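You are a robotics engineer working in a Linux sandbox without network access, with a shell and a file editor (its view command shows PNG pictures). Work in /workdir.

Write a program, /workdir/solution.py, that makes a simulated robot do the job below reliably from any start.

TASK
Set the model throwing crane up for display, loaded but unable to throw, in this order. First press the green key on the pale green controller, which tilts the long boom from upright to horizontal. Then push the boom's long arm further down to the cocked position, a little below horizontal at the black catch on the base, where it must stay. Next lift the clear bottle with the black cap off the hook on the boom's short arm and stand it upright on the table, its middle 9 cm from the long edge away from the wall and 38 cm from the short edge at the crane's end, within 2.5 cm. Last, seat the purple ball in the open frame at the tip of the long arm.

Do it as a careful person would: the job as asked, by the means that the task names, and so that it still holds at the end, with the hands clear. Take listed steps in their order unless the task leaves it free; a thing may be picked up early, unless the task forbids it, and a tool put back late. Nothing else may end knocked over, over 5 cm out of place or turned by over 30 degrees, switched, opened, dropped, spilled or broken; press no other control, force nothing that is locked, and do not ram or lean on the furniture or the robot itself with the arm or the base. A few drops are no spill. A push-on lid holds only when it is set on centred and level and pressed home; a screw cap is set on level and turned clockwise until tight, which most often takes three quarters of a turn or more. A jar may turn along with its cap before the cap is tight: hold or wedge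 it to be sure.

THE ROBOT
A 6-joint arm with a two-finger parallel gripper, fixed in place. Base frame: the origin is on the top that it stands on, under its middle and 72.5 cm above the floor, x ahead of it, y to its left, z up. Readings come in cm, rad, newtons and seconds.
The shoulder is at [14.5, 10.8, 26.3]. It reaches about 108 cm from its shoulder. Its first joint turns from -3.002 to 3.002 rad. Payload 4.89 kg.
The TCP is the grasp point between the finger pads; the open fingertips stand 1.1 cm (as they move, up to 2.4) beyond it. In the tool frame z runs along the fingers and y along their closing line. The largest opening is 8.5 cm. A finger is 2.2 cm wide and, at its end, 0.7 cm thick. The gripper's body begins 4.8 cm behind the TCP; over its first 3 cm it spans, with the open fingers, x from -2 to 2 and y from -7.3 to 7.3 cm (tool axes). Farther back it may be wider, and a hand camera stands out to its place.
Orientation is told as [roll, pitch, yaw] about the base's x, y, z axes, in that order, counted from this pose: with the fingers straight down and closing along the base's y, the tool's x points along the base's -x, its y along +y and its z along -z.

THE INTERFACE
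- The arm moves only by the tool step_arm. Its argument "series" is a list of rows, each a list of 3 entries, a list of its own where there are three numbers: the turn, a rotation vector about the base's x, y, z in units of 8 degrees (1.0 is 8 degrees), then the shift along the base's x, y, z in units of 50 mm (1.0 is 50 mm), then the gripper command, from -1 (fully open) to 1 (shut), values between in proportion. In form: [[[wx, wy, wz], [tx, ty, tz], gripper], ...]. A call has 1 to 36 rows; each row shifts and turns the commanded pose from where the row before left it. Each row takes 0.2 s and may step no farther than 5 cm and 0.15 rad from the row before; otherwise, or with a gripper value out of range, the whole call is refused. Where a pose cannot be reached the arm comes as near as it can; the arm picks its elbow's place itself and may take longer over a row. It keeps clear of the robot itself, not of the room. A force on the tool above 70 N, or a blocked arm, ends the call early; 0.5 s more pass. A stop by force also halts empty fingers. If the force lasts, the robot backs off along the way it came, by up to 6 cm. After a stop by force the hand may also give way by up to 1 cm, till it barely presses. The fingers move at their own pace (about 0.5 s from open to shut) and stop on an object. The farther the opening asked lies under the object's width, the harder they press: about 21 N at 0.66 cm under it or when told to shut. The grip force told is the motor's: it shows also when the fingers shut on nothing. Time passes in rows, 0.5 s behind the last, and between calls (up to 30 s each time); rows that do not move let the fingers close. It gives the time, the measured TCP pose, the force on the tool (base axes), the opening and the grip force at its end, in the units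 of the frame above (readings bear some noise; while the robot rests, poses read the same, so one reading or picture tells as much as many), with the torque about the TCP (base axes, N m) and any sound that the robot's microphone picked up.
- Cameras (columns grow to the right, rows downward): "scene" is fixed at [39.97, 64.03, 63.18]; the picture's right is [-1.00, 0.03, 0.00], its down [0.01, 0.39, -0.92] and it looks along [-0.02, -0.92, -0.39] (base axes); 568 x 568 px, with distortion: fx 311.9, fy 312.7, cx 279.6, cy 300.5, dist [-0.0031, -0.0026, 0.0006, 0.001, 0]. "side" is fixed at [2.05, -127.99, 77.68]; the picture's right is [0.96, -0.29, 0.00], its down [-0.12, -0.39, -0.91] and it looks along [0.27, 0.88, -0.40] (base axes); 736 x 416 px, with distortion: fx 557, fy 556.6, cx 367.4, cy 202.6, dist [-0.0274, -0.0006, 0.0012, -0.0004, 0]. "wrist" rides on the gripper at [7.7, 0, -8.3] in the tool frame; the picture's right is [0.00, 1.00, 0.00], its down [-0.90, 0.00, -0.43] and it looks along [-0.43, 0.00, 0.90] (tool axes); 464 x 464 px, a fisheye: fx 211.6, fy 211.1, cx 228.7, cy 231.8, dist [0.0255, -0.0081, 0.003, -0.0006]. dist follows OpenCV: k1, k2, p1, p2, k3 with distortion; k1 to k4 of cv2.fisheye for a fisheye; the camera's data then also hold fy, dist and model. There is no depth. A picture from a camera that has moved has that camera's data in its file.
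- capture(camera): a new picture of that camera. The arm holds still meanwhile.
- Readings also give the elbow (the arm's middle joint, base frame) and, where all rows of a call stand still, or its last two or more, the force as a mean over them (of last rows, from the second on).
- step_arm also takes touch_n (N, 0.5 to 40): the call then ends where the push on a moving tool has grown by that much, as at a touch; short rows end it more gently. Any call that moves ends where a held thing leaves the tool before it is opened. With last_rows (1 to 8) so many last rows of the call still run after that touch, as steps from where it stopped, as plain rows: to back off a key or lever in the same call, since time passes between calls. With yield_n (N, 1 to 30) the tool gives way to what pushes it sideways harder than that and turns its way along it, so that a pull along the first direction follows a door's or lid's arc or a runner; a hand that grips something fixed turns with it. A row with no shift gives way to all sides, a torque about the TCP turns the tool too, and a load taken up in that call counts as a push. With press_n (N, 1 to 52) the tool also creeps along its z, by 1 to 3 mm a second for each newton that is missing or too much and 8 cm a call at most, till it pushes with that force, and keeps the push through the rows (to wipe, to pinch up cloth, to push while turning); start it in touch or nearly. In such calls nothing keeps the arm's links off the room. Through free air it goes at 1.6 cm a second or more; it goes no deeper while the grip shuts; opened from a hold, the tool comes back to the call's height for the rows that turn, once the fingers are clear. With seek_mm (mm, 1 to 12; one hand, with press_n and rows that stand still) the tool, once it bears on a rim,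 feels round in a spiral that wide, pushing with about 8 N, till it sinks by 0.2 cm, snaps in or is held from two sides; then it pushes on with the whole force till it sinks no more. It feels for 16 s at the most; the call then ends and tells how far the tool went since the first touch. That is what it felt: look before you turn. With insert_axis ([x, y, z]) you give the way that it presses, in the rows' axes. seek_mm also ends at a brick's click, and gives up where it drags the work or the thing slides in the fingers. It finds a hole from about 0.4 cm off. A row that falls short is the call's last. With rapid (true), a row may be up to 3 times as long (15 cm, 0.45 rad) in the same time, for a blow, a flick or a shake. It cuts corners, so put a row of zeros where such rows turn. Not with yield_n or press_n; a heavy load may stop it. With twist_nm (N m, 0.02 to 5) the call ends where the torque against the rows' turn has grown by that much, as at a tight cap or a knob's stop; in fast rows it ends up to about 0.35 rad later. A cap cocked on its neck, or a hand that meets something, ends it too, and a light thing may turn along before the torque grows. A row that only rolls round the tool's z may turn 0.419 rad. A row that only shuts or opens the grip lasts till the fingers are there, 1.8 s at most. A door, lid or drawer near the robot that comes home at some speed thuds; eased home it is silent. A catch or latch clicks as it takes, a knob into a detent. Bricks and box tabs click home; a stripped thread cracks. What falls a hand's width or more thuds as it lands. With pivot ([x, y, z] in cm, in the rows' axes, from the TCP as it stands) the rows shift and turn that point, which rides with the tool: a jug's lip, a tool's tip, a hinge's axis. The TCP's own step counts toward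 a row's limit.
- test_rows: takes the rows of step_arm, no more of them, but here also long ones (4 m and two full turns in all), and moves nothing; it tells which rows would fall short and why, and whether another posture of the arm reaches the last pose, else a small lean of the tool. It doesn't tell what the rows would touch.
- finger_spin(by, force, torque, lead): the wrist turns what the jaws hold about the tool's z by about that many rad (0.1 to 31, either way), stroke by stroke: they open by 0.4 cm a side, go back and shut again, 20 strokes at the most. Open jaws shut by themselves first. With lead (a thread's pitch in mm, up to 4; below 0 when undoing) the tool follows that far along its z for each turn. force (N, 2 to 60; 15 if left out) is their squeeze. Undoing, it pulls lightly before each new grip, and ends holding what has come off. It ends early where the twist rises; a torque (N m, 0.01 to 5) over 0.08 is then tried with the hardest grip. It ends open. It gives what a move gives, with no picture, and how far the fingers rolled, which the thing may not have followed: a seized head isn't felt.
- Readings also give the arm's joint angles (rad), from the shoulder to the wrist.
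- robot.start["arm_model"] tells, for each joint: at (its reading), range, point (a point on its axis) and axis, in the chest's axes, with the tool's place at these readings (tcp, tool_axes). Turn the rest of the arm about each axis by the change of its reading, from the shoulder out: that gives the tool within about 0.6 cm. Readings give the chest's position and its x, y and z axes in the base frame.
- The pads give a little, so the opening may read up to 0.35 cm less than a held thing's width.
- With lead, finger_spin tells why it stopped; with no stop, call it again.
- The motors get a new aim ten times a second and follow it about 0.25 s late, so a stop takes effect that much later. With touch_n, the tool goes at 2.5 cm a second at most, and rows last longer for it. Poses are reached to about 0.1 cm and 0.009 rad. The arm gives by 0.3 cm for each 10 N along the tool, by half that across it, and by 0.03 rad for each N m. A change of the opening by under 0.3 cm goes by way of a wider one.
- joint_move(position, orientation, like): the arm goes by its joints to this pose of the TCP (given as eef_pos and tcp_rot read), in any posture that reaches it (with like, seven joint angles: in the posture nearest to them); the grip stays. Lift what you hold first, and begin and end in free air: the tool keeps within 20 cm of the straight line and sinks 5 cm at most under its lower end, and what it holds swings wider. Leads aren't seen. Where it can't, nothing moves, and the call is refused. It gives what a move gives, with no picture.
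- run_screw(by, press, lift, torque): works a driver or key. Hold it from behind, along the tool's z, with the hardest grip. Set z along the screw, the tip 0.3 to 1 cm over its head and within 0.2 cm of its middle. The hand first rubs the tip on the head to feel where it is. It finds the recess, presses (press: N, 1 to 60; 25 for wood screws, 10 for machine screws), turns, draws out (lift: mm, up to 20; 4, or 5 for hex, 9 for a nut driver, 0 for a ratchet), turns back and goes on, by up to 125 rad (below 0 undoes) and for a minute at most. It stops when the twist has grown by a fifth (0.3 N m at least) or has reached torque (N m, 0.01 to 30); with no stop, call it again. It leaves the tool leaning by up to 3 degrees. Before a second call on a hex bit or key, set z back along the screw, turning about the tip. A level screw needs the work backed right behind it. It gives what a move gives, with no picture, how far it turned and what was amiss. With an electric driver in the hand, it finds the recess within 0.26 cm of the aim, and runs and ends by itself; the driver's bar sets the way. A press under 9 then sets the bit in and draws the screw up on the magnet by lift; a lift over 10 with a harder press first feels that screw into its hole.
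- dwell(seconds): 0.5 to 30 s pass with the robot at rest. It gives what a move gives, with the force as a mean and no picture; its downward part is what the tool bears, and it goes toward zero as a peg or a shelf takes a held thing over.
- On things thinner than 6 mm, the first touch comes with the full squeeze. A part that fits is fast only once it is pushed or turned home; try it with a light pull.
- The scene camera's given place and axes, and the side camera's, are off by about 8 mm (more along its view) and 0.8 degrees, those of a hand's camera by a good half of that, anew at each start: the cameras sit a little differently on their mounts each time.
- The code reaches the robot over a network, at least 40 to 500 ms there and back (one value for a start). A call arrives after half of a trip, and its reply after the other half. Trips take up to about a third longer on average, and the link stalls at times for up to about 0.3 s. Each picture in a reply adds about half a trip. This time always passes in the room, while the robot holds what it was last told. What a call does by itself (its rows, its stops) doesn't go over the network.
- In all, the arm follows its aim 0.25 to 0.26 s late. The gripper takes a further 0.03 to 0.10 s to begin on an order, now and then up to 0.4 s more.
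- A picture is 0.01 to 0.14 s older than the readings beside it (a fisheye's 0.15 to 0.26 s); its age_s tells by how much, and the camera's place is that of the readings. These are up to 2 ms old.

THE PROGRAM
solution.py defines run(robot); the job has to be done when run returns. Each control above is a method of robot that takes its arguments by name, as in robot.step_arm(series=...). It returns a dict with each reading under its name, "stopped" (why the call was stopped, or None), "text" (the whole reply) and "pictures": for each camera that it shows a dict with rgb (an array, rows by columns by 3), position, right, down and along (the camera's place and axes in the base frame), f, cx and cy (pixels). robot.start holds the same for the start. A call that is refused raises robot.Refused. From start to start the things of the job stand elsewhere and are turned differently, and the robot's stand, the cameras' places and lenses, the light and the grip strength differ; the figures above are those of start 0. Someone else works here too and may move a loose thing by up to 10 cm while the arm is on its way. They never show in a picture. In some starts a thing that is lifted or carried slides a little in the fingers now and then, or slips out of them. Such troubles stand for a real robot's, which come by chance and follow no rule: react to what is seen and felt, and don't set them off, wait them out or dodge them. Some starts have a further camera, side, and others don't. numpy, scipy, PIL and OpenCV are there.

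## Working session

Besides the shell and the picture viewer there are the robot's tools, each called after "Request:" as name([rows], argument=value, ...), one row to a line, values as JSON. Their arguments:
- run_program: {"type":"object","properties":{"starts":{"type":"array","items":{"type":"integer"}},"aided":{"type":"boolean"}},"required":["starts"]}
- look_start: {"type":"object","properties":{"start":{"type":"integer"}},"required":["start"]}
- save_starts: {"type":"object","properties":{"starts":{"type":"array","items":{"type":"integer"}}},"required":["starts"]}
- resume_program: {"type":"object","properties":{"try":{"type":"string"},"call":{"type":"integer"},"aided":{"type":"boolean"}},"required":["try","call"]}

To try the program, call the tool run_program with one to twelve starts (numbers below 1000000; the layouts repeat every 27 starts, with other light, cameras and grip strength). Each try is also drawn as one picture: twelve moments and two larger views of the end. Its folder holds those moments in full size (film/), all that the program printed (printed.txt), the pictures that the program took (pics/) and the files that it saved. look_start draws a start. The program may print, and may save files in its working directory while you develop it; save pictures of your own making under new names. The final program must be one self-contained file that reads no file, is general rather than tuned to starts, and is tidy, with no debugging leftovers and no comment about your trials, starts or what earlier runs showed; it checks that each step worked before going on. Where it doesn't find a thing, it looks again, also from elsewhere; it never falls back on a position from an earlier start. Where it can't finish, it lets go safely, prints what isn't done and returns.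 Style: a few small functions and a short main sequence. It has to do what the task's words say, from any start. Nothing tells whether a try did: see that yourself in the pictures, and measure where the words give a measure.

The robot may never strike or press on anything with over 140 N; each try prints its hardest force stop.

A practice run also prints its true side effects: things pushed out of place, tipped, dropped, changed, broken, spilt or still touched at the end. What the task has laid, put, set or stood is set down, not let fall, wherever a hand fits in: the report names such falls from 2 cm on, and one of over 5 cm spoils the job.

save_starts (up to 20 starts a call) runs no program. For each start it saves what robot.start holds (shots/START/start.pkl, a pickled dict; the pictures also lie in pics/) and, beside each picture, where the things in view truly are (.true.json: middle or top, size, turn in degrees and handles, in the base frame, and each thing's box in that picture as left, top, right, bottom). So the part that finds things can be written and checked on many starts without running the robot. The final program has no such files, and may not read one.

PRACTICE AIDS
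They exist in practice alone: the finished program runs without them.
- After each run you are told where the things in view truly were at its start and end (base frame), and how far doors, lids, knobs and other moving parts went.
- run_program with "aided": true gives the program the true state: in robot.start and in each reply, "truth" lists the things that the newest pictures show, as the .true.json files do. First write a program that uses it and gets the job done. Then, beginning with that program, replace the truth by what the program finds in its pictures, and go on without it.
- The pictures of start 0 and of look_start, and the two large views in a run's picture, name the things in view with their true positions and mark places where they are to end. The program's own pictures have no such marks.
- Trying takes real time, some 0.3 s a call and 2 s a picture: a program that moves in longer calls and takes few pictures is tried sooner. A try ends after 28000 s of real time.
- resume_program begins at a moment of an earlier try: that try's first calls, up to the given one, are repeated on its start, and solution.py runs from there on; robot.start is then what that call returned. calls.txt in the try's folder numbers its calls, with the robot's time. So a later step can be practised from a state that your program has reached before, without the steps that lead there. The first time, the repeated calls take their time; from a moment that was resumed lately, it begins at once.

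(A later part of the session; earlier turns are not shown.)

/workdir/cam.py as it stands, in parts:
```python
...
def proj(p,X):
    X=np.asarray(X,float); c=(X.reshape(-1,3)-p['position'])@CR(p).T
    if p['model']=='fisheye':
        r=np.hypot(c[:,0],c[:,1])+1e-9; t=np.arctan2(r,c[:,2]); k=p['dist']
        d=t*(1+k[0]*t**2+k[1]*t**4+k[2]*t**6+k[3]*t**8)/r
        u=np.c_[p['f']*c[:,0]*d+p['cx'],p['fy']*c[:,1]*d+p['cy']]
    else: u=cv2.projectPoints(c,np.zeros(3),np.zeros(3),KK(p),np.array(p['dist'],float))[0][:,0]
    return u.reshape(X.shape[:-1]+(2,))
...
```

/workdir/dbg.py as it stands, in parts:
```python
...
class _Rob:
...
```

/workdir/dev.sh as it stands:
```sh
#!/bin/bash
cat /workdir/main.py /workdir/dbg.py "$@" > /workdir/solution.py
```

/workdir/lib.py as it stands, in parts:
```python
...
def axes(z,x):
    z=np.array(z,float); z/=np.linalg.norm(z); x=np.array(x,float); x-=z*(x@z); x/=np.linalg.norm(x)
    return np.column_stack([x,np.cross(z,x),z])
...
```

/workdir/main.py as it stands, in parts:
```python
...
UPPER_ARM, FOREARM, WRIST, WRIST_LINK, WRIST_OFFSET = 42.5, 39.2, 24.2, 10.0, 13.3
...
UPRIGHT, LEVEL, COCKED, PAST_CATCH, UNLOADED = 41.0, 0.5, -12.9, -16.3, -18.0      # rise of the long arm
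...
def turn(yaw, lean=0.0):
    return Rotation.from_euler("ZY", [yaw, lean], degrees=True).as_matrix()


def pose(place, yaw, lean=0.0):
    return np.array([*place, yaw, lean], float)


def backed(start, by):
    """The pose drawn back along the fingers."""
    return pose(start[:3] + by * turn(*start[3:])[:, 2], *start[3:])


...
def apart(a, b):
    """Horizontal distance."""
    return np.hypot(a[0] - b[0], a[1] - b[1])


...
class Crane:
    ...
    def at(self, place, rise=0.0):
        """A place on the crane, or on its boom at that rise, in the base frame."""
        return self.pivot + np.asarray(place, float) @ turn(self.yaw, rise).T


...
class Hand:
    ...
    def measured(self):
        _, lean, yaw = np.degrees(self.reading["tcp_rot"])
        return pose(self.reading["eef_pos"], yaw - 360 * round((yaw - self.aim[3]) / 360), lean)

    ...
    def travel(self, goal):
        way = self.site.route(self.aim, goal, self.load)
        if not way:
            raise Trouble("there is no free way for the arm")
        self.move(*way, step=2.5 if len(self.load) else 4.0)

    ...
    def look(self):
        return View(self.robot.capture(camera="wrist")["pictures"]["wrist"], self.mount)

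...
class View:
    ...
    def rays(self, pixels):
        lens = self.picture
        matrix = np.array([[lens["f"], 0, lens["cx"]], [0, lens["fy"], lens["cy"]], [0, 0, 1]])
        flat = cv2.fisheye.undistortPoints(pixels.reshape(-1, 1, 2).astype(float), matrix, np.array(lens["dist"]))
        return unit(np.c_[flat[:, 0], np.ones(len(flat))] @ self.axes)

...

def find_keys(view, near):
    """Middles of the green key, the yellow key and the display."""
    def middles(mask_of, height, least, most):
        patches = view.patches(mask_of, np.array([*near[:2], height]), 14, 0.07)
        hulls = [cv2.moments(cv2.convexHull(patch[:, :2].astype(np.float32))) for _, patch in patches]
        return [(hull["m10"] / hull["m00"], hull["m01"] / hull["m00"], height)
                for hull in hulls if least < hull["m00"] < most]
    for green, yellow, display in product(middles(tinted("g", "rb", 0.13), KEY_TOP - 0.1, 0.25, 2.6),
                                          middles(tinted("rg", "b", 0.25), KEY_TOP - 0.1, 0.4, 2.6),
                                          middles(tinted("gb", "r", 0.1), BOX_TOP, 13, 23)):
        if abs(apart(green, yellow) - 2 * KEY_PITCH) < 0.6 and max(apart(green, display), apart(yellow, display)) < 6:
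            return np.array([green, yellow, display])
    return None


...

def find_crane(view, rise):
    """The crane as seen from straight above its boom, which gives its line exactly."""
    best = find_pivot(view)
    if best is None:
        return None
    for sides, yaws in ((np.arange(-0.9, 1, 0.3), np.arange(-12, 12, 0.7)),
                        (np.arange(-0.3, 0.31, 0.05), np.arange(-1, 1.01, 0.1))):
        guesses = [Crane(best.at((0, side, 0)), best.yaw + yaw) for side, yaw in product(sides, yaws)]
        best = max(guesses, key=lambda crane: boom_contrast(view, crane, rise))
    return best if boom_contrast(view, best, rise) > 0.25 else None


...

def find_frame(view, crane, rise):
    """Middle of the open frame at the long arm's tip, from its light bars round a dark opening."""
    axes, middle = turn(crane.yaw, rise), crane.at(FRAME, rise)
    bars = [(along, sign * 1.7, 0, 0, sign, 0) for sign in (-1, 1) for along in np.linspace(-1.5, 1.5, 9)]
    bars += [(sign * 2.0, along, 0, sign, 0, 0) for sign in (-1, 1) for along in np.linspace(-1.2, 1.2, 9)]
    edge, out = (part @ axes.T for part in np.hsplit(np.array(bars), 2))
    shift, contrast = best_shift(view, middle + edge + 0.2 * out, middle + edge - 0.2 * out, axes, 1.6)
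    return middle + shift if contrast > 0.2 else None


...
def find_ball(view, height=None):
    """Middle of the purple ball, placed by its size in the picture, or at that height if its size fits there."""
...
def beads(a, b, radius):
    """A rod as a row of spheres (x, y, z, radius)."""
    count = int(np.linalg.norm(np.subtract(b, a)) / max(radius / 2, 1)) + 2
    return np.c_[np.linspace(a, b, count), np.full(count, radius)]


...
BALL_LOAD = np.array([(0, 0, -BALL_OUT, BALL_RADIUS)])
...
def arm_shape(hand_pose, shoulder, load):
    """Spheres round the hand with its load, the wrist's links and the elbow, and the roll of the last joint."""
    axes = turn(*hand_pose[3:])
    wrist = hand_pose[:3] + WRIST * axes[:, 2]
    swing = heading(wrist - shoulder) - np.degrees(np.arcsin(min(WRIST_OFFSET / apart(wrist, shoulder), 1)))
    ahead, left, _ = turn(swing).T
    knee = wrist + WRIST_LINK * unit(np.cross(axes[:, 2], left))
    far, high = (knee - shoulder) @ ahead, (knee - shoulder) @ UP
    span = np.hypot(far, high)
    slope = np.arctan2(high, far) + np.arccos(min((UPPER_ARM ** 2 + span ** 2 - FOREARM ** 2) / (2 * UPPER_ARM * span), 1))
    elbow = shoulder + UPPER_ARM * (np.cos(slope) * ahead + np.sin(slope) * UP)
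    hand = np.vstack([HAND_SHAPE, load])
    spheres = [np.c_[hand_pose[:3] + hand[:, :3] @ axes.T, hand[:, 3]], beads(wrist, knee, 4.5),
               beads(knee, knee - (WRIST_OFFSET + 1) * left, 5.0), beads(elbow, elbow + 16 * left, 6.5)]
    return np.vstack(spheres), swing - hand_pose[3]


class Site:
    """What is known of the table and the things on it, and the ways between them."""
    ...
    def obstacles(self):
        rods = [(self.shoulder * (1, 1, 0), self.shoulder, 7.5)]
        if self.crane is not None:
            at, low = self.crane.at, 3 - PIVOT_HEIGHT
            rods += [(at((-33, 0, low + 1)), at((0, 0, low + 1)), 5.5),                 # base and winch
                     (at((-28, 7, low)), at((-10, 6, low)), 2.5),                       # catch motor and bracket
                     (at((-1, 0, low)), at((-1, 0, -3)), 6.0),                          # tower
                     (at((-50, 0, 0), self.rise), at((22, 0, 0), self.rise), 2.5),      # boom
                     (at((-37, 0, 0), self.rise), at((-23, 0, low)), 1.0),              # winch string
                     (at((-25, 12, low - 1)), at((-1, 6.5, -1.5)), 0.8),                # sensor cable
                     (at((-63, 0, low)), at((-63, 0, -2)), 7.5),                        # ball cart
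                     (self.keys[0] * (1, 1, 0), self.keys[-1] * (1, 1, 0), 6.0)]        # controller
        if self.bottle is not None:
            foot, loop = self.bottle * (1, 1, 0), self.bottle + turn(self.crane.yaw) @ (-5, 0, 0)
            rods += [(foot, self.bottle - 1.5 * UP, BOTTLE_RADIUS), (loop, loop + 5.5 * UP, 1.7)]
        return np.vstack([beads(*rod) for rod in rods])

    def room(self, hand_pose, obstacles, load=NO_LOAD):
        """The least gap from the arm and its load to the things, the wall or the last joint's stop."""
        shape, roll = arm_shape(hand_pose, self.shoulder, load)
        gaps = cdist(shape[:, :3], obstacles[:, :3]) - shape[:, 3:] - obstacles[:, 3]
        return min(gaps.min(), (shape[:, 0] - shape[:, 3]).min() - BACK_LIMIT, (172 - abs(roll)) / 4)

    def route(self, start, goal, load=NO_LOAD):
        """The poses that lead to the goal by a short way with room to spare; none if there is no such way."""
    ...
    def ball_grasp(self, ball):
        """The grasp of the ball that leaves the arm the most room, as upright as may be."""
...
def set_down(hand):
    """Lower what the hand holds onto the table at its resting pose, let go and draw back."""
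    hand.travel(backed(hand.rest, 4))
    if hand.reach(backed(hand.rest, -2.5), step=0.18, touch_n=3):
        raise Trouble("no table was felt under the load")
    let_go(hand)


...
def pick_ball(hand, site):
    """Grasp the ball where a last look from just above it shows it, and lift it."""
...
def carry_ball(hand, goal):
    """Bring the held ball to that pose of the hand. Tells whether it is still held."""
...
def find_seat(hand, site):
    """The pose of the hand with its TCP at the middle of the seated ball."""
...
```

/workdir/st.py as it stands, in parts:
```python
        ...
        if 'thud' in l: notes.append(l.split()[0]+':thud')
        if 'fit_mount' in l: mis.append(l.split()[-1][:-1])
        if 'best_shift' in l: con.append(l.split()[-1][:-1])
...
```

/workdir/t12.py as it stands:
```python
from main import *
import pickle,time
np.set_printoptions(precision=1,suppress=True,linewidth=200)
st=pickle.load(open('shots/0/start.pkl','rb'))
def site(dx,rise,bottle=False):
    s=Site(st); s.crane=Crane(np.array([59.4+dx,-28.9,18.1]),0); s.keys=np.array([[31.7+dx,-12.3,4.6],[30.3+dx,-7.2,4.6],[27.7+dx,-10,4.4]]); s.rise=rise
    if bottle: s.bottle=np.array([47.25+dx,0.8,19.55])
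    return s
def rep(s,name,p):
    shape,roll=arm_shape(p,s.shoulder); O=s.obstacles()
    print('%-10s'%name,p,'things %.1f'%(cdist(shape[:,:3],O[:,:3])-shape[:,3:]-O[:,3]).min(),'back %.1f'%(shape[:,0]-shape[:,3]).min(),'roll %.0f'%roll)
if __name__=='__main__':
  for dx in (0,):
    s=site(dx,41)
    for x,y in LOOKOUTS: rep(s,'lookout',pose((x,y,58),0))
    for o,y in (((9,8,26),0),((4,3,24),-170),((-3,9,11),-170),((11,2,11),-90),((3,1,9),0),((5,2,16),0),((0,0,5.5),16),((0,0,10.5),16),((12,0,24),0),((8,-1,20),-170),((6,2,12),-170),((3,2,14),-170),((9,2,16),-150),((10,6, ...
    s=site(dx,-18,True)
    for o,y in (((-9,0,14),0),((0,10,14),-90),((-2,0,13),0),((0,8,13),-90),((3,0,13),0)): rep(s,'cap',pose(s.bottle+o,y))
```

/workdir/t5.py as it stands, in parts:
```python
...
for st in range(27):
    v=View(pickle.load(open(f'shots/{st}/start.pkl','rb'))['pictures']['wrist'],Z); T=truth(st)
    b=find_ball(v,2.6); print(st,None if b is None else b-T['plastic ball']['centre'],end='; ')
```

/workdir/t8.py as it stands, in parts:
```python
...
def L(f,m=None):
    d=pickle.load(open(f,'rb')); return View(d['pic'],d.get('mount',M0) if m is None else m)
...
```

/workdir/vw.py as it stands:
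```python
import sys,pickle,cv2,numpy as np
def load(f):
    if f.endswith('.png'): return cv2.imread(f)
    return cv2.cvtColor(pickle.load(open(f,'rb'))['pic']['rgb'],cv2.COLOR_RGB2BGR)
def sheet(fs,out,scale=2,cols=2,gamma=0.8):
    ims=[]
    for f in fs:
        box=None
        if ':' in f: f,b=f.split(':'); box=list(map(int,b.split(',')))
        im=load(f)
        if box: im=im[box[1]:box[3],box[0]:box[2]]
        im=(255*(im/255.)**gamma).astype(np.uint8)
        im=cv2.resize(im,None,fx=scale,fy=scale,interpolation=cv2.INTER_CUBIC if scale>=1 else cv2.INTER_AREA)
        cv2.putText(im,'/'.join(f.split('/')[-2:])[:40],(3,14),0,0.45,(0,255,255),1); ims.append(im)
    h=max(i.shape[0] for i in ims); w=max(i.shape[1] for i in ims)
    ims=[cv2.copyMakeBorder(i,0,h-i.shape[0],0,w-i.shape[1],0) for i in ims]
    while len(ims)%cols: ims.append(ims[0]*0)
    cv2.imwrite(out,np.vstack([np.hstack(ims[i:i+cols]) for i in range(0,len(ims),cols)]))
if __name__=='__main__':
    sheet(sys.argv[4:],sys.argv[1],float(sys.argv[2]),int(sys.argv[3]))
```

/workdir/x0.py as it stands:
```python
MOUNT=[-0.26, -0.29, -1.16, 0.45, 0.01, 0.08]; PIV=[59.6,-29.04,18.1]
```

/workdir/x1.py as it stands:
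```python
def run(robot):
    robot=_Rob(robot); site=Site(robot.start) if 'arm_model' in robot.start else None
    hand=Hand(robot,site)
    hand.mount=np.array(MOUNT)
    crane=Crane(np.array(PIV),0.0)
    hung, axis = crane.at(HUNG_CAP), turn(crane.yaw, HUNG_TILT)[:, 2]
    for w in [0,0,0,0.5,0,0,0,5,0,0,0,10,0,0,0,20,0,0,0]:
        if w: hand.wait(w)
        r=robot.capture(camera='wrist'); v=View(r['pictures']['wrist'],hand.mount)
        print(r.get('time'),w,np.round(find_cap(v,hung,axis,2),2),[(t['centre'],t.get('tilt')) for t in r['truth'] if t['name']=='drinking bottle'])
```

View /workdir/v/a.png

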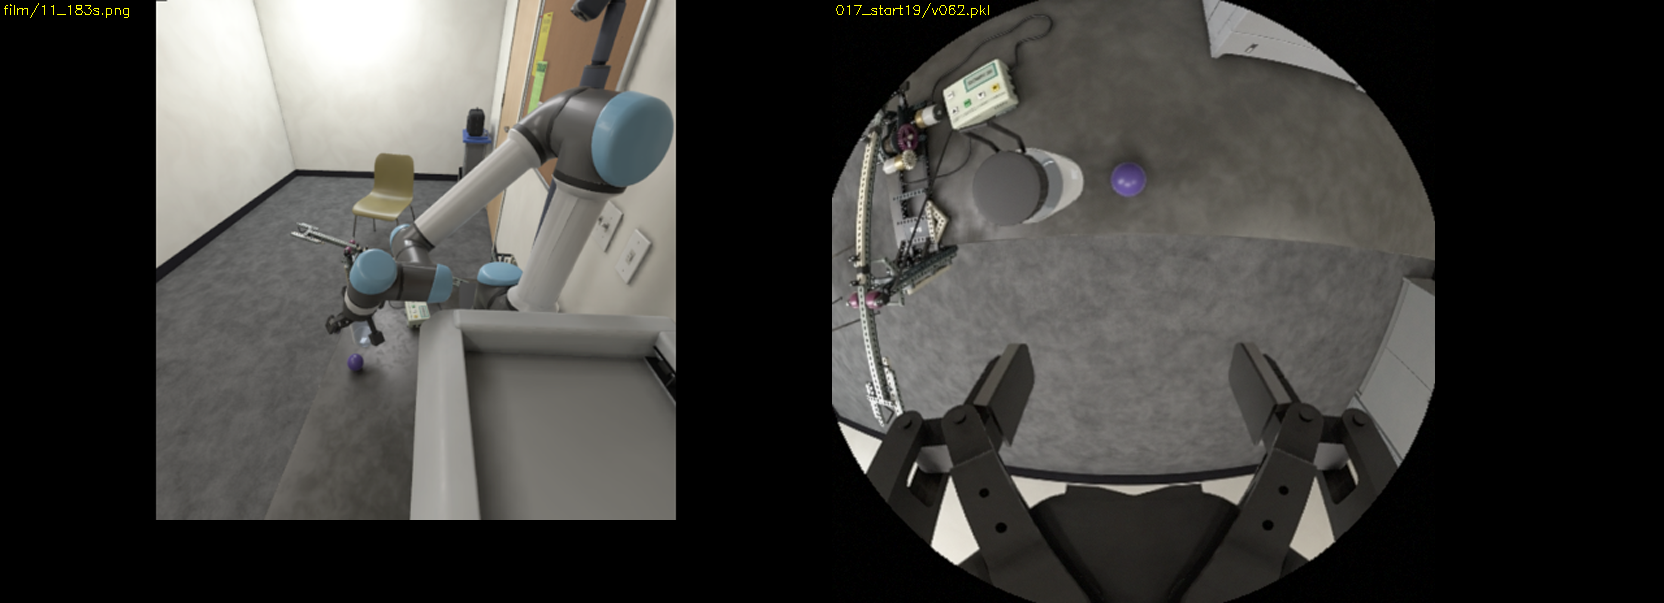

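```bash
cd /workdir && cat cam.py | head -40; python3 vw.py v/a.png 1.5 3 runs/017_start19/v062.pkl runs/017_start19/v003.pkl runs/017_start19/v036.pkl; ls runs/017_start19/v0*; python3 - <<'E'
import json,glob
for f in glob.glob('/workdir/shots/*/pics/*true.json'):
    for t in json.load(open(f)) if isinstance(json.load(open(f)),list) else json.load(open(f)).get('things',[]):
        if 'print' in t['name']: print(f,t); break
E
```

```text
import numpy as np,cv2,pickle
def pic(f): return pickle.load(open(f,'rb'))['pic']
def KK(p): return np.array([[p['f'],0,p['cx']],[0,p['fy'],p['cy']],[0,0,1.]])
def CR(p): return np.array([p['right'],p['down'],p['along']],float)
def proj(p,X):
    X=np.asarray(X,float); c=(X.reshape(-1,3)-p['position'])@CR(p).T
    if p['model']=='fisheye':
        r=np.hypot(c[:,0],c[:,1])+1e-9; t=np.arctan2(r,c[:,2]); k=p['dist']
        d=t*(1+k[0]*t**2+k[1]*t**4+k[2]*t**6+k[3]*t**8)/r
        u=np.c_[p['f']*c[:,0]*d+p['cx'],p['fy']*c[:,1]*d+p['cy']]
    else: u=cv2.projectPoints(c,np.zeros(3),np.zeros(3),KK(p),np.array(p['dist'],float))[0][:,0]
    return u.reshape(X.shape[:-1]+(2,))
def ray(p,uv):
    uv=np.asarray(uv,float).reshape(-1,1,2)
    n=(cv2.fisheye.undistortPoints if p['model']=='fisheye' else cv2.undistortPoints)(uv,KK(p),np.array(p['dist'],float))[:,0]
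    d=np.c_[n,np.ones(len(n))]@CR(p); return d/np.linalg.norm(d,axis=1)[:,None]
def tri(obs):
    A=np.zeros((3,3)); b=np.zeros(3); L=[]
    for p,uv in obs:
        d=ray(p,uv)[0]; M=np.eye(3)-np.outer(d,d); A+=M; b+=M@p['position']; L.append((M,p['position']))
    X=np.linalg.solve(A,b); return X,[round(float(np.linalg.norm(M@(X-c))),2) for M,c in L]
def onplane(p,uv,ax,v):
    d=ray(p,uv)[0]; return p['position']+d*(v-p['position'][ax])/d[ax]
def ortho(p,o,u,v,w,h,res=0.05,grid=True,gamma=0.7):
    a,b=np.meshgrid(np.arange(0,w,res),np.arange(0,h,res))
    X=np.array(o,float)+a[...,None]*np.array(u,float)+b[...,None]*np.array(v,float)
    m=proj(p,X).astype(np.float32); im=cv2.remap(cv2.cvtColor(p['rgb'],cv2.COLOR_RGB2BGR),m[...,0],m[...,1],cv2.INTER_CUBIC)
    im=(255*(im/255.)**gamma).astype(np.uint8)
    if grid:
        ov=im.copy(); iu=np.argmax(np.abs(u)); iv=np.argmax(np.abs(v)); st=1 if w<25 else 5
        for k in range(0,int(w)+1,st): x=int(k/res); cv2.line(ov,(x,0),(x,im.shape[0]),(0,255,255),1); cv2.putText(im,'%g'%(o[iu]+k*u[iu]),(x+1,10),0,0.35,(0,0,255),1); cv2.putText(ov,'%g'%(o[iu]+k*u[iu]),(x+1,10),0,0.35,(0,0,255),1)
        for k in range(0,int(h)+1,st): y=int(k/res); cv2.line(ov,(0,y),(im.shape[1],y),(0,255,255),1); cv2.putText(im,'%g'%(o[iv]+k*v[iv]),(1,y-2),0,0.35,(0,0,255),1); cv2.putText(ov,'%g'%(o[iv]+k*v[iv]),(1,y-2),0,0.35,(0,0,255),1)
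        im=cv2.addWeighted(im,0.8,ov,0.2,0)
    return im
runs/017_start19/v003.pkl
runs/017_start19/v005.pkl
runs/017_start19/v007.pkl
runs/017_start19/v009.pkl
runs/017_start19/v011.pkl
runs/017_start19/v013.pkl
runs/017_start19/v016.pkl
runs/017_start19/v019.pkl
runs/017_start19/v025.pkl
runs/017_start19/v027.pkl
runs/017_start19/v034.pkl
runs/017_start19/v036.pkl
runs/017_start19/v038.pkl
runs/017_start19/v040.pkl
runs/017_start19/v042.pkl
runs/017_start19/v054.pkl
runs/017_start19/v056.pkl
runs/017_start19/v058.pkl
runs/017_start19/v060.pkl
runs/017_start19/v062.pkl
```

View /workdir/v/a.png

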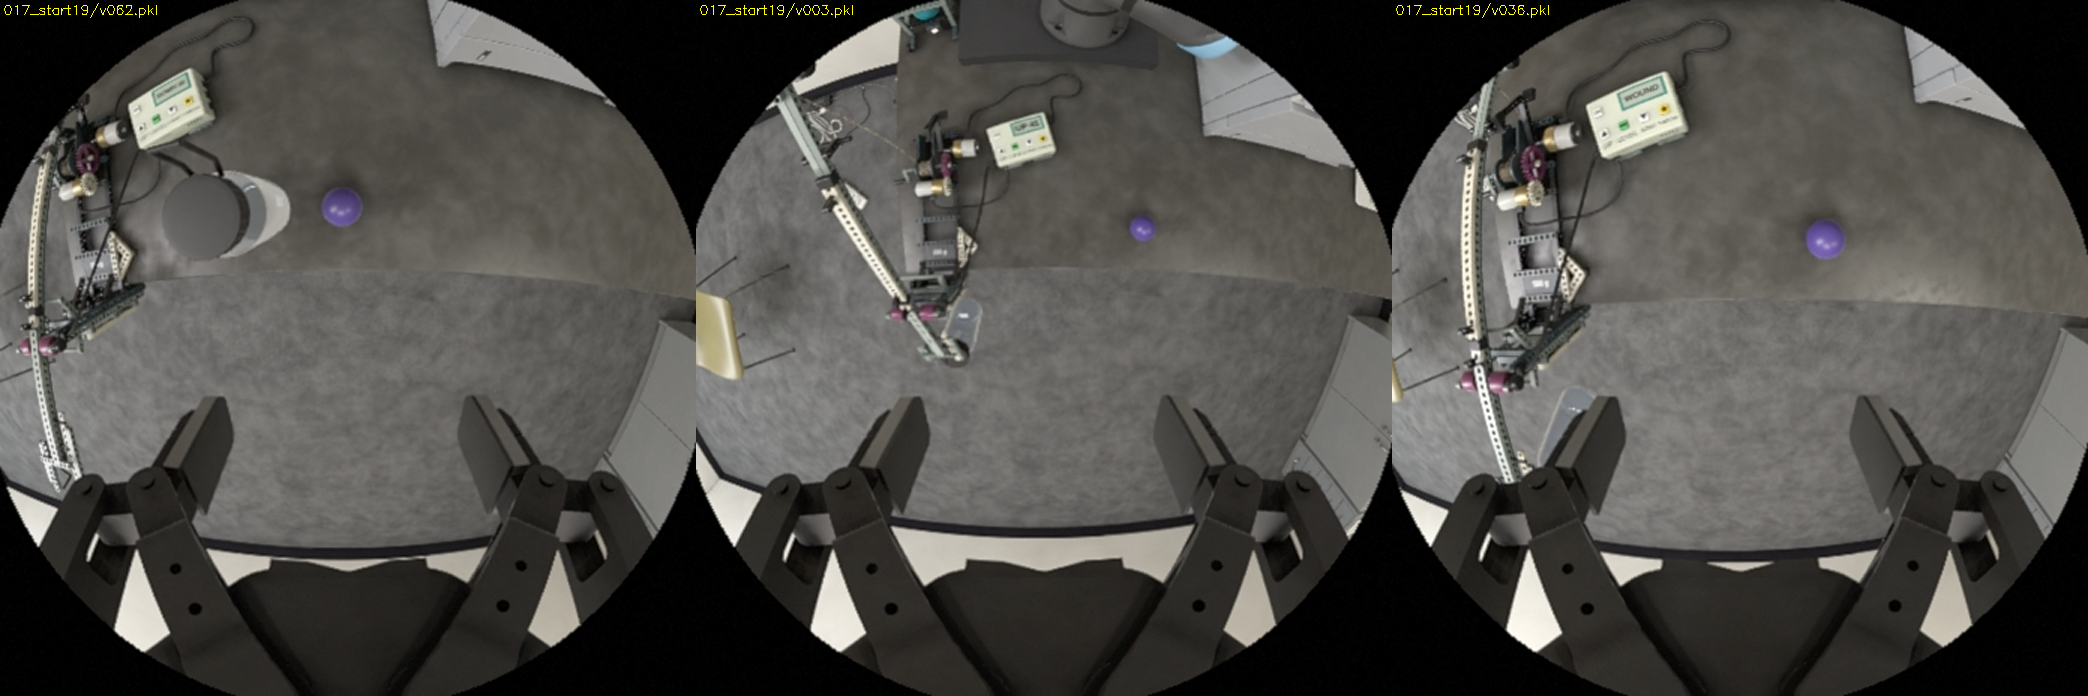

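```bash
cd /workdir && cat > t17.py <<'E'
from t8 import *
from cam import proj,ray
def on(v,uv,z=0):
    d=v.rays(np.array([uv],float))[0]; return np.round(v.eye+d*(z-v.eye[2])/d[2],1)
for f,o,pts in (('v062',0,[(438,66),(450,62),(603,101)]),('v003',696,[(1204,137),(1197,60),(1350,168)]),('v036',1392,[(1916,102),(2035,131)])):
    v=L('runs/017_start19/%s.pkl'%f); print(f,[on(v,((x-o)/1.5,y/1.5)).tolist() for x,y in pts])
for st in (19,0,11,6):
    p=pickle.load(open(f'shots/{st}/start.pkl','rb'))['pictures']['scene']; print(st,p['position'])
p=pickle.load(open(f'shots/19/start.pkl','rb'))['pictures']['scene']
im=cv2.cvtColor(p['rgb'],cv2.COLOR_RGB2BGR); im=cv2.resize(im,None,fx=1.5,fy=1.5)
for z in range(0,50,5):
    u=proj(p,[24.5,29.5,z])*1.5; cv2.circle(im,tuple(u.astype(int)),2,(0,0,255),-1); cv2.putText(im,str(z),tuple(u.astype(int)-(25,0)),0,0.4,(0,255,255))
cv2.imwrite('v/a.png',im[350:,250:])
E
python3 t17.py
```

```text
v062 [[24.7, 26.9, 0.0], [23.7, 28.7, 0.0], [22.4, 57.9, 0.0]]
v003 [[24.0, 27.4, 0.0], [5.1, 26.2, 0.0], [18.8, 78.3, 0.0]]
v036 [[24.9, 27.5, 0.0], [21.6, 54.8, 0.0]]
19 [22.11 64.17 78.95]
0 [39.97 64.03 63.18]
11 [40.01 64.2  78.92]
6 [39.84 64.06 63.18]
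```

View /workdir/v/a.png

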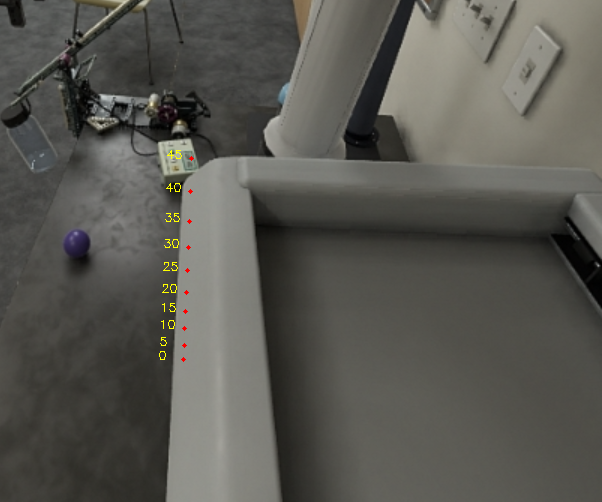

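```bash
cd /workdir && python3 - <<'E'
s=open('main.py').read()
def rep(a,b,n=1):
    global s
    assert s.count(a)==n,(a,s.count(a))
    s=s.replace(a,b)
rep('''        if self.bottle is not None:
            foot''','''            rods += [(at((out, side, low)), at((out, side, 20)), 8.5)                   # printer
                     for out, side in ((-40.5, 62), (-41, 73), (-52, 62))]
        if self.bottle is not None:
            foot''')
rep('''    spheres = [np.c_[hand_pose[:3] + hand[:, :3] @ axes.T, hand[:, 3]], beads(wrist, knee, 4.5),
               beads(knee, knee - (WRIST_OFFSET + 1) * left, 5.0), beads(elbow, elbow + 16 * left, 6.5)]
''','''    forearm_end = knee - WRIST_OFFSET * left
    spheres = [np.c_[hand_pose[:3] + hand[:, :3] @ axes.T, hand[:, 3]], beads(wrist, knee, 4.5),
               beads(knee + 2 * left, forearm_end - left, 5.0), beads(forearm_end, elbow, 4.5),
               beads(elbow, elbow + 16 * left, 6.5)]
''')
open('main.py','w').write(s)
E
cat > t11.py <<'E'
from main import *
import pickle,sys,time
np.set_printoptions(precision=1,suppress=True,linewidth=200)
st=pickle.load(open('shots/0/start.pkl','rb'))
for dx in (0,5):
    site=Site(st); site.crane=Crane(np.array([59.4+dx,-28.9,18.1]),0.); site.rise=UNLOADED
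    site.keys=np.array([[31.7+dx,-12.3,4.6],[30.3+dx,-7.2,4.6],[27.5+dx,-10,4.4]]); site.bottle=np.array([47.25+dx,0.7,19.55])
    ob=site.obstacles()
    print('blocked pose room',site.room(pose((43.33+dx,16.16,14.75),-45,-30),ob))
    for y in (25,21,17,13,9,5,0,-4,-8,-12,-16,-20):
        row=[]
        for x in (34,38,42,46,50,54):
            b=np.array([x+dx,y,2.6])
            if apart(b,site.bottle)<7 or apart(b,(30.2+dx,-11))<8: row.append('      -       '); continue
            try:
                g=site.ball_grasp(b); room=min(site.room(backed(g,k),ob) for k in (0,4,8,12))
                w=site.route(pose((53+dx,-9,38),0),backed(g,12)); w2=site.route(backed(g,12),pose((12+dx,-29,14),-180),BALL_LOAD)
                row.append('%4d %3d %4.1f%s'%(g[3],g[4],room,' ' if w and w2 else '!'))
            except Trouble: row.append('     NONE     ')
        print('%3d'%y,'|'.join(row),flush=True)
E
time python3 t11.py; python3 t12.py | tail -30
```

```text
blocked pose room -1.9178354450584099
 25  -90  20  3.0 | -75  10  2.5 | -90   0  2.4 | -90 -10  4.1 | -90 -10  5.9 | -90   0  3.2 
 21  -90  10  2.9 | -90  10  4.4 | -90  10  2.5 | -90 -20  3.9 |-120 -10  2.6 | -90 -10  3.4 
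 17  -90   0  2.7 | -90   0  4.2 | -90   0  2.5 |-150  10  2.6 |-105 -20  2.9 | -90 -20  3.0 
 13  -90   0  5.2 | -90   0  5.5 | -90   0  3.3 | -30 -10  2.5 |-105 -30  2.7 |-135 -20  2.8 
  9  -90   0  4.0 | -15   0  2.5 | -30 -20  3.1 | -60 -20  1.7 |-135 -30  1.7 |-150 -20  2.6 
  5  -75   0  2.6 | -60 -20  2.9 |      -       |      -       |      -       |-135 -30  2.6 
  0   45   0  1.9 |  60 -20  0.8 |      -       |      -       |      -       |      -       
 -4       -       |  15 -10  1.7 |  15 -20  0.4 |      -       |      -       | 120 -30  2.4 
 -8       -       |  30   0  2.1 |  60 -20  2.2 |  45 -20  1.8 | -30  30  1.3 |-180 -20  2.6 
-12       -       |      -       | -45   0  0.7 |-120  10  1.1 |-135  10  1.1 |-165 -10  2.4 
-16       -       |     NONE     |-105 -10  0.0 |-105   0  0.3 |-135 -20  0.9 |-135 -20  2.1 
-20      NONE     |     NONE     |     NONE     |     NONE     |     NONE     |     NONE     
blocked pose room -2.27031600743679
 25  -90  20  2.9 | -60  10  2.8 |-105  10  3.0 | -90 -10  4.0 | -90 -10  5.9 | -90   0  3.2 
 21  -90  10  2.7 | -90  10  4.3 | -90   0  2.4 | -75 -10  2.4 |-105 -10  2.5 | -90 -10  3.4 
 17  -90   0  2.5 | -90   0  4.1 | -90   0  2.7 |-135  10  2.5 |-105 -20  2.9 | -90 -20  3.1 
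 13  -90   0  5.3 | -90   0  5.5 | -90   0  3.3 | -30 -10  2.6 |-105 -30  2.8 |-135 -20  2.8 
  9  -90   0  4.8 | -15   0  2.5 | -30 -20  3.1 | -60 -20  1.7 |-135 -30  1.7 |-150 -20  2.6 
  5  -75   0  2.6 | -60 -20  2.8 |      -       |      -       |      -       |-135 -30  2.6 
  0 -120  10  2.8 |  30 -20  2.0 |      -       |      -       |      -       |      -       
 -4       -       |  15 -10  1.7 |  15 -20  0.4 |      -       |      -       | 135 -30  2.8 
 -8       -       |  30   0  2.1 |  60 -20  2.2 |  45 -20  1.8 | 135 -20  1.9 |-180 -20  2.6 
-12       -       |      -       | -45   0  0.7 |-120  10  1.1 |-135  10  1.1 |-165 -10  2.4 
-16       -       |     NONE     |-105 -10  0.0 |-105   0  0.3 |-135 -20  1.0 |-135 -20  2.2 
-20      NONE     |     NONE     |     NONE     |     NONE     |     NONE     |     NONE     
real	2m18.327s
user	2m18.464s
sys	0m0.040s
Traceback (most recent call last):
  File "/workdir/t12.py", line 15, in <module>
    for x,y in LOOKOUTS: rep(s,'lookout',pose((x,y,58),0))
                         ~~~^^^^^^^^^^^^^^^^^^^^^^^^^^^^^^
  File "/workdir/t12.py", line 10, in rep
    shape,roll=arm_shape(p,s.shoulder); O=s.obstacles()
               ~~~~~~~~~^^^^^^^^^^^^^^
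TypeError: arm_shape() missing 1 required positional argument: 'load'
```

```bash
cd /workdir && cat > mk0.py <<'E'
import re,sys,ast
L=open('runs/%s/log.txt'%sys.argv[1]).read()
g=lambda n:[l.split('-> ')[1] for l in L.split('\n') if l.startswith('  '+n) and 'None' not in l][-1]
m=ast.literal_eval(g('fit_mount'))[0]; c=re.findall(r'-?[\d.]+',g('find_crane')); k=g('find_keys'); b=g('find_cap')
open('x0.py','w').write(f'''
def setup(robot):
    site=Site(robot.start); hand=Hand(robot,site); hand.mount=np.array({m}); site.crane=Crane(np.array([{",".join(c[:3])}]),{c[3]})
    site.keys=np.array({k}); site.bottle=np.array({b}); site.rise=UNLOADED
    return hand,site
''')
print([l for l in L[:L.index('find_frame')].split('\n') if 'capture' in l][-2:] if 'find_frame' in L else '')
E
python3 mk0.py 017_start15; cat > x2.py <<'E'

def inhand(hand):
    b=find_ball(hand.look()); m=hand.measured()
    return None if b is None else np.round((m[:3]-b)@turn(*m[3:]),2)[[0,2]].tolist()
def run(robot):
    global BALL_OUT
    hand,site=setup(_Rob(robot))
    seat=find_seat(hand,site)
    for BALL_OUT in OUTS:
        pick_ball(hand,site); a=inhand(hand)
        held=carry_ball(hand,backed(seat,4)); b=inhand(hand)
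        print(BALL_OUT,hand.rest[3:],a,b,hand.reading['grip_width'],hand.reading['finger_force'],end=' ')
        if not held: print('LOST'); return
        hand.travel(backed(hand.rest,4)); print(inhand(hand))
        set_down(hand)
E
echo "OUTS=[1.3,1.3,1.3,1.3,1.55,1.55,1.55,0.85,0.85]" > x3.py; ./dev.sh x0.py x2.py x3.py; sed -i 's/arm_shape(p,s.shoulder)/arm_shape(p,s.shoulder,NO_LOAD)/' t12.py
```

```text
['56 capture', '58 capture']
```

Request:
resume_program(try="017_start15", call=54)

```text
start 15: the program ran to its end; ended at 572 s after 180 calls; force stops 0; side effects: none; picture: runs/018_start15/film.png
truly, at the start (base frame, cm): level key middle [36.9, -12.3, 4.5], slid to -0.0 (shut 0.0, open 0.2); long boom middle [56.5, -28.9, 25.2], turned to -0.0 degrees (shut 0.0, open 54.0); drinking bottle middle [80.3, -28.9, -8.6], turned 90.0 degrees; grey table middle [21.4, 53.8, -36.2], turned 90.0 degrees; plastic ball middle [49.1, -9.8, 2.6], turned 94.0 degrees; boom ball frame top [27.9, -29.0, 50.4], turned -180.0 degrees; winch string middle [37.6, -29.0, 22.1]
truly, at the end (base frame, cm): level key middle [36.9, -12.3, 4.5], slid to -0.0 (shut 0.0, open 0.2); long boom middle [54.3, -28.9, 14.8], turned to 59.0 degrees (shut 0.0, open 54.0); drinking bottle middle [51.5, 0.8, 12.9], turned 91.0 degrees; grey table middle [21.4, 53.8, -36.2], turned 90.0 degrees; plastic ball middle [49.2, -9.6, 2.6], turned 94.0 degrees; boom ball frame top [17.9, -29.0, 3.4], turned -180.0 degrees; angle sensor cable middle [51.5, -19.3, 8.6]; winch motor cable middle [46.4, -20.0, 2.0]; up key middle [37.6, -14.8, 4.5], slid to -0.0 (shut 0.0, open 0.2); arm key middle [36.1, -9.7, 4.5], slid to -0.0 (shut 0.0, open 0.2);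 bottle cap middle [52.3, 0.8, 19.5], turned 91.0 degrees; throw key middle [35.4, -7.2, 4.5], slid to -0.0 (shut 0.0, open 0.2); crane controller middle [35.3, -11.2, 2.2], turned 106.0 degrees; controller power key middle [34.5, -15.7, 4.5], slid to -0.0 (shut 0.0, open 0.2); winch motor pinion middle [43.7, -25.1, 5.0], turned to 1059.4 degrees (shut 0.0, open 360.0); model crane middle [49.8, -26.7, 5.4], turned 90.0 degrees
truly, parts that move: level key slides from 0 (shut) to 2 (open) mm: -0 at the start, -0 to 1.7 on the way, -0 at the end; long boom turns from 0 (shut) to 54 (open) degrees: -0 at the start, -0 to 59 on the way, 59 at the end; throw key slides from 0 (shut) to 2 (open) mm: -0 at the start, -0 to -0 on the way, -0 at the end; arm key slides from 0 (shut) to 2 (open) mm: -0 at the start, -0 to -0 on the way, -0 at the end; up key slides from 0 (shut) to 2 (open) mm: -0 at the start, -0 to -0 on the way, -0 at the end; winch motor pinion turns from 0 (shut) to 360 (open) degrees: 0 at the start, 0 to 1059.4 on the way, 1059.4 at the end; boom catch turns from 0 (shut) to 20 (open) degrees: -0 at the start, -0 to -0 on the way, -0 at the end; winch crank turns from 0 (shut) to 360 (open) degrees: 0 at the start, 0 to 706.3 on the way, 706.3 at the end
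1.3 [ 60. -10.] [-0.34, 1.39] [-0.27, 0.89] 5.15 20.9 [-0.32, 0.9]
1.3 [ 45. -10.] [-0.21, 1.03] [-0.23, 1.07] 5.13 19.8 [-0.21, 1.09]
1.3 [ 45. -10.] [0.03, 1.27] [0.03, 1.31] 5.12 20.8 [0.05, 0.74]
1.3 [ 60. -10.] [-0.13, 0.82] [-0.16, -0.15] 5.18 19.8 [-0.13, -0.29]
1.55 [ 60. -10.] [-0.36, 1.8] [-0.35, 1.77] 5.2 21.3 [-0.39, 1.11]
1.55 [ 60. -10.] [-0.29, 1.61] [-0.2, 0.55] 5.15 19.9 [-0.26, 0.68]
1.55 [ 45. -10.] [-0.14, 1.4] [-0.1, 1.37] 5.18 21.1 [-0.13, 1.43]
0.85 [ 45. -10.] [0.08, 0.96] [0.08, 1.02] 5.16 20.6 [0.08, 1.01]
0.85 [ 60. -10.] [-0.31, 1.07] [-0.3, 1.05] 5.16 20.7 [-0.26, 0.02]
```

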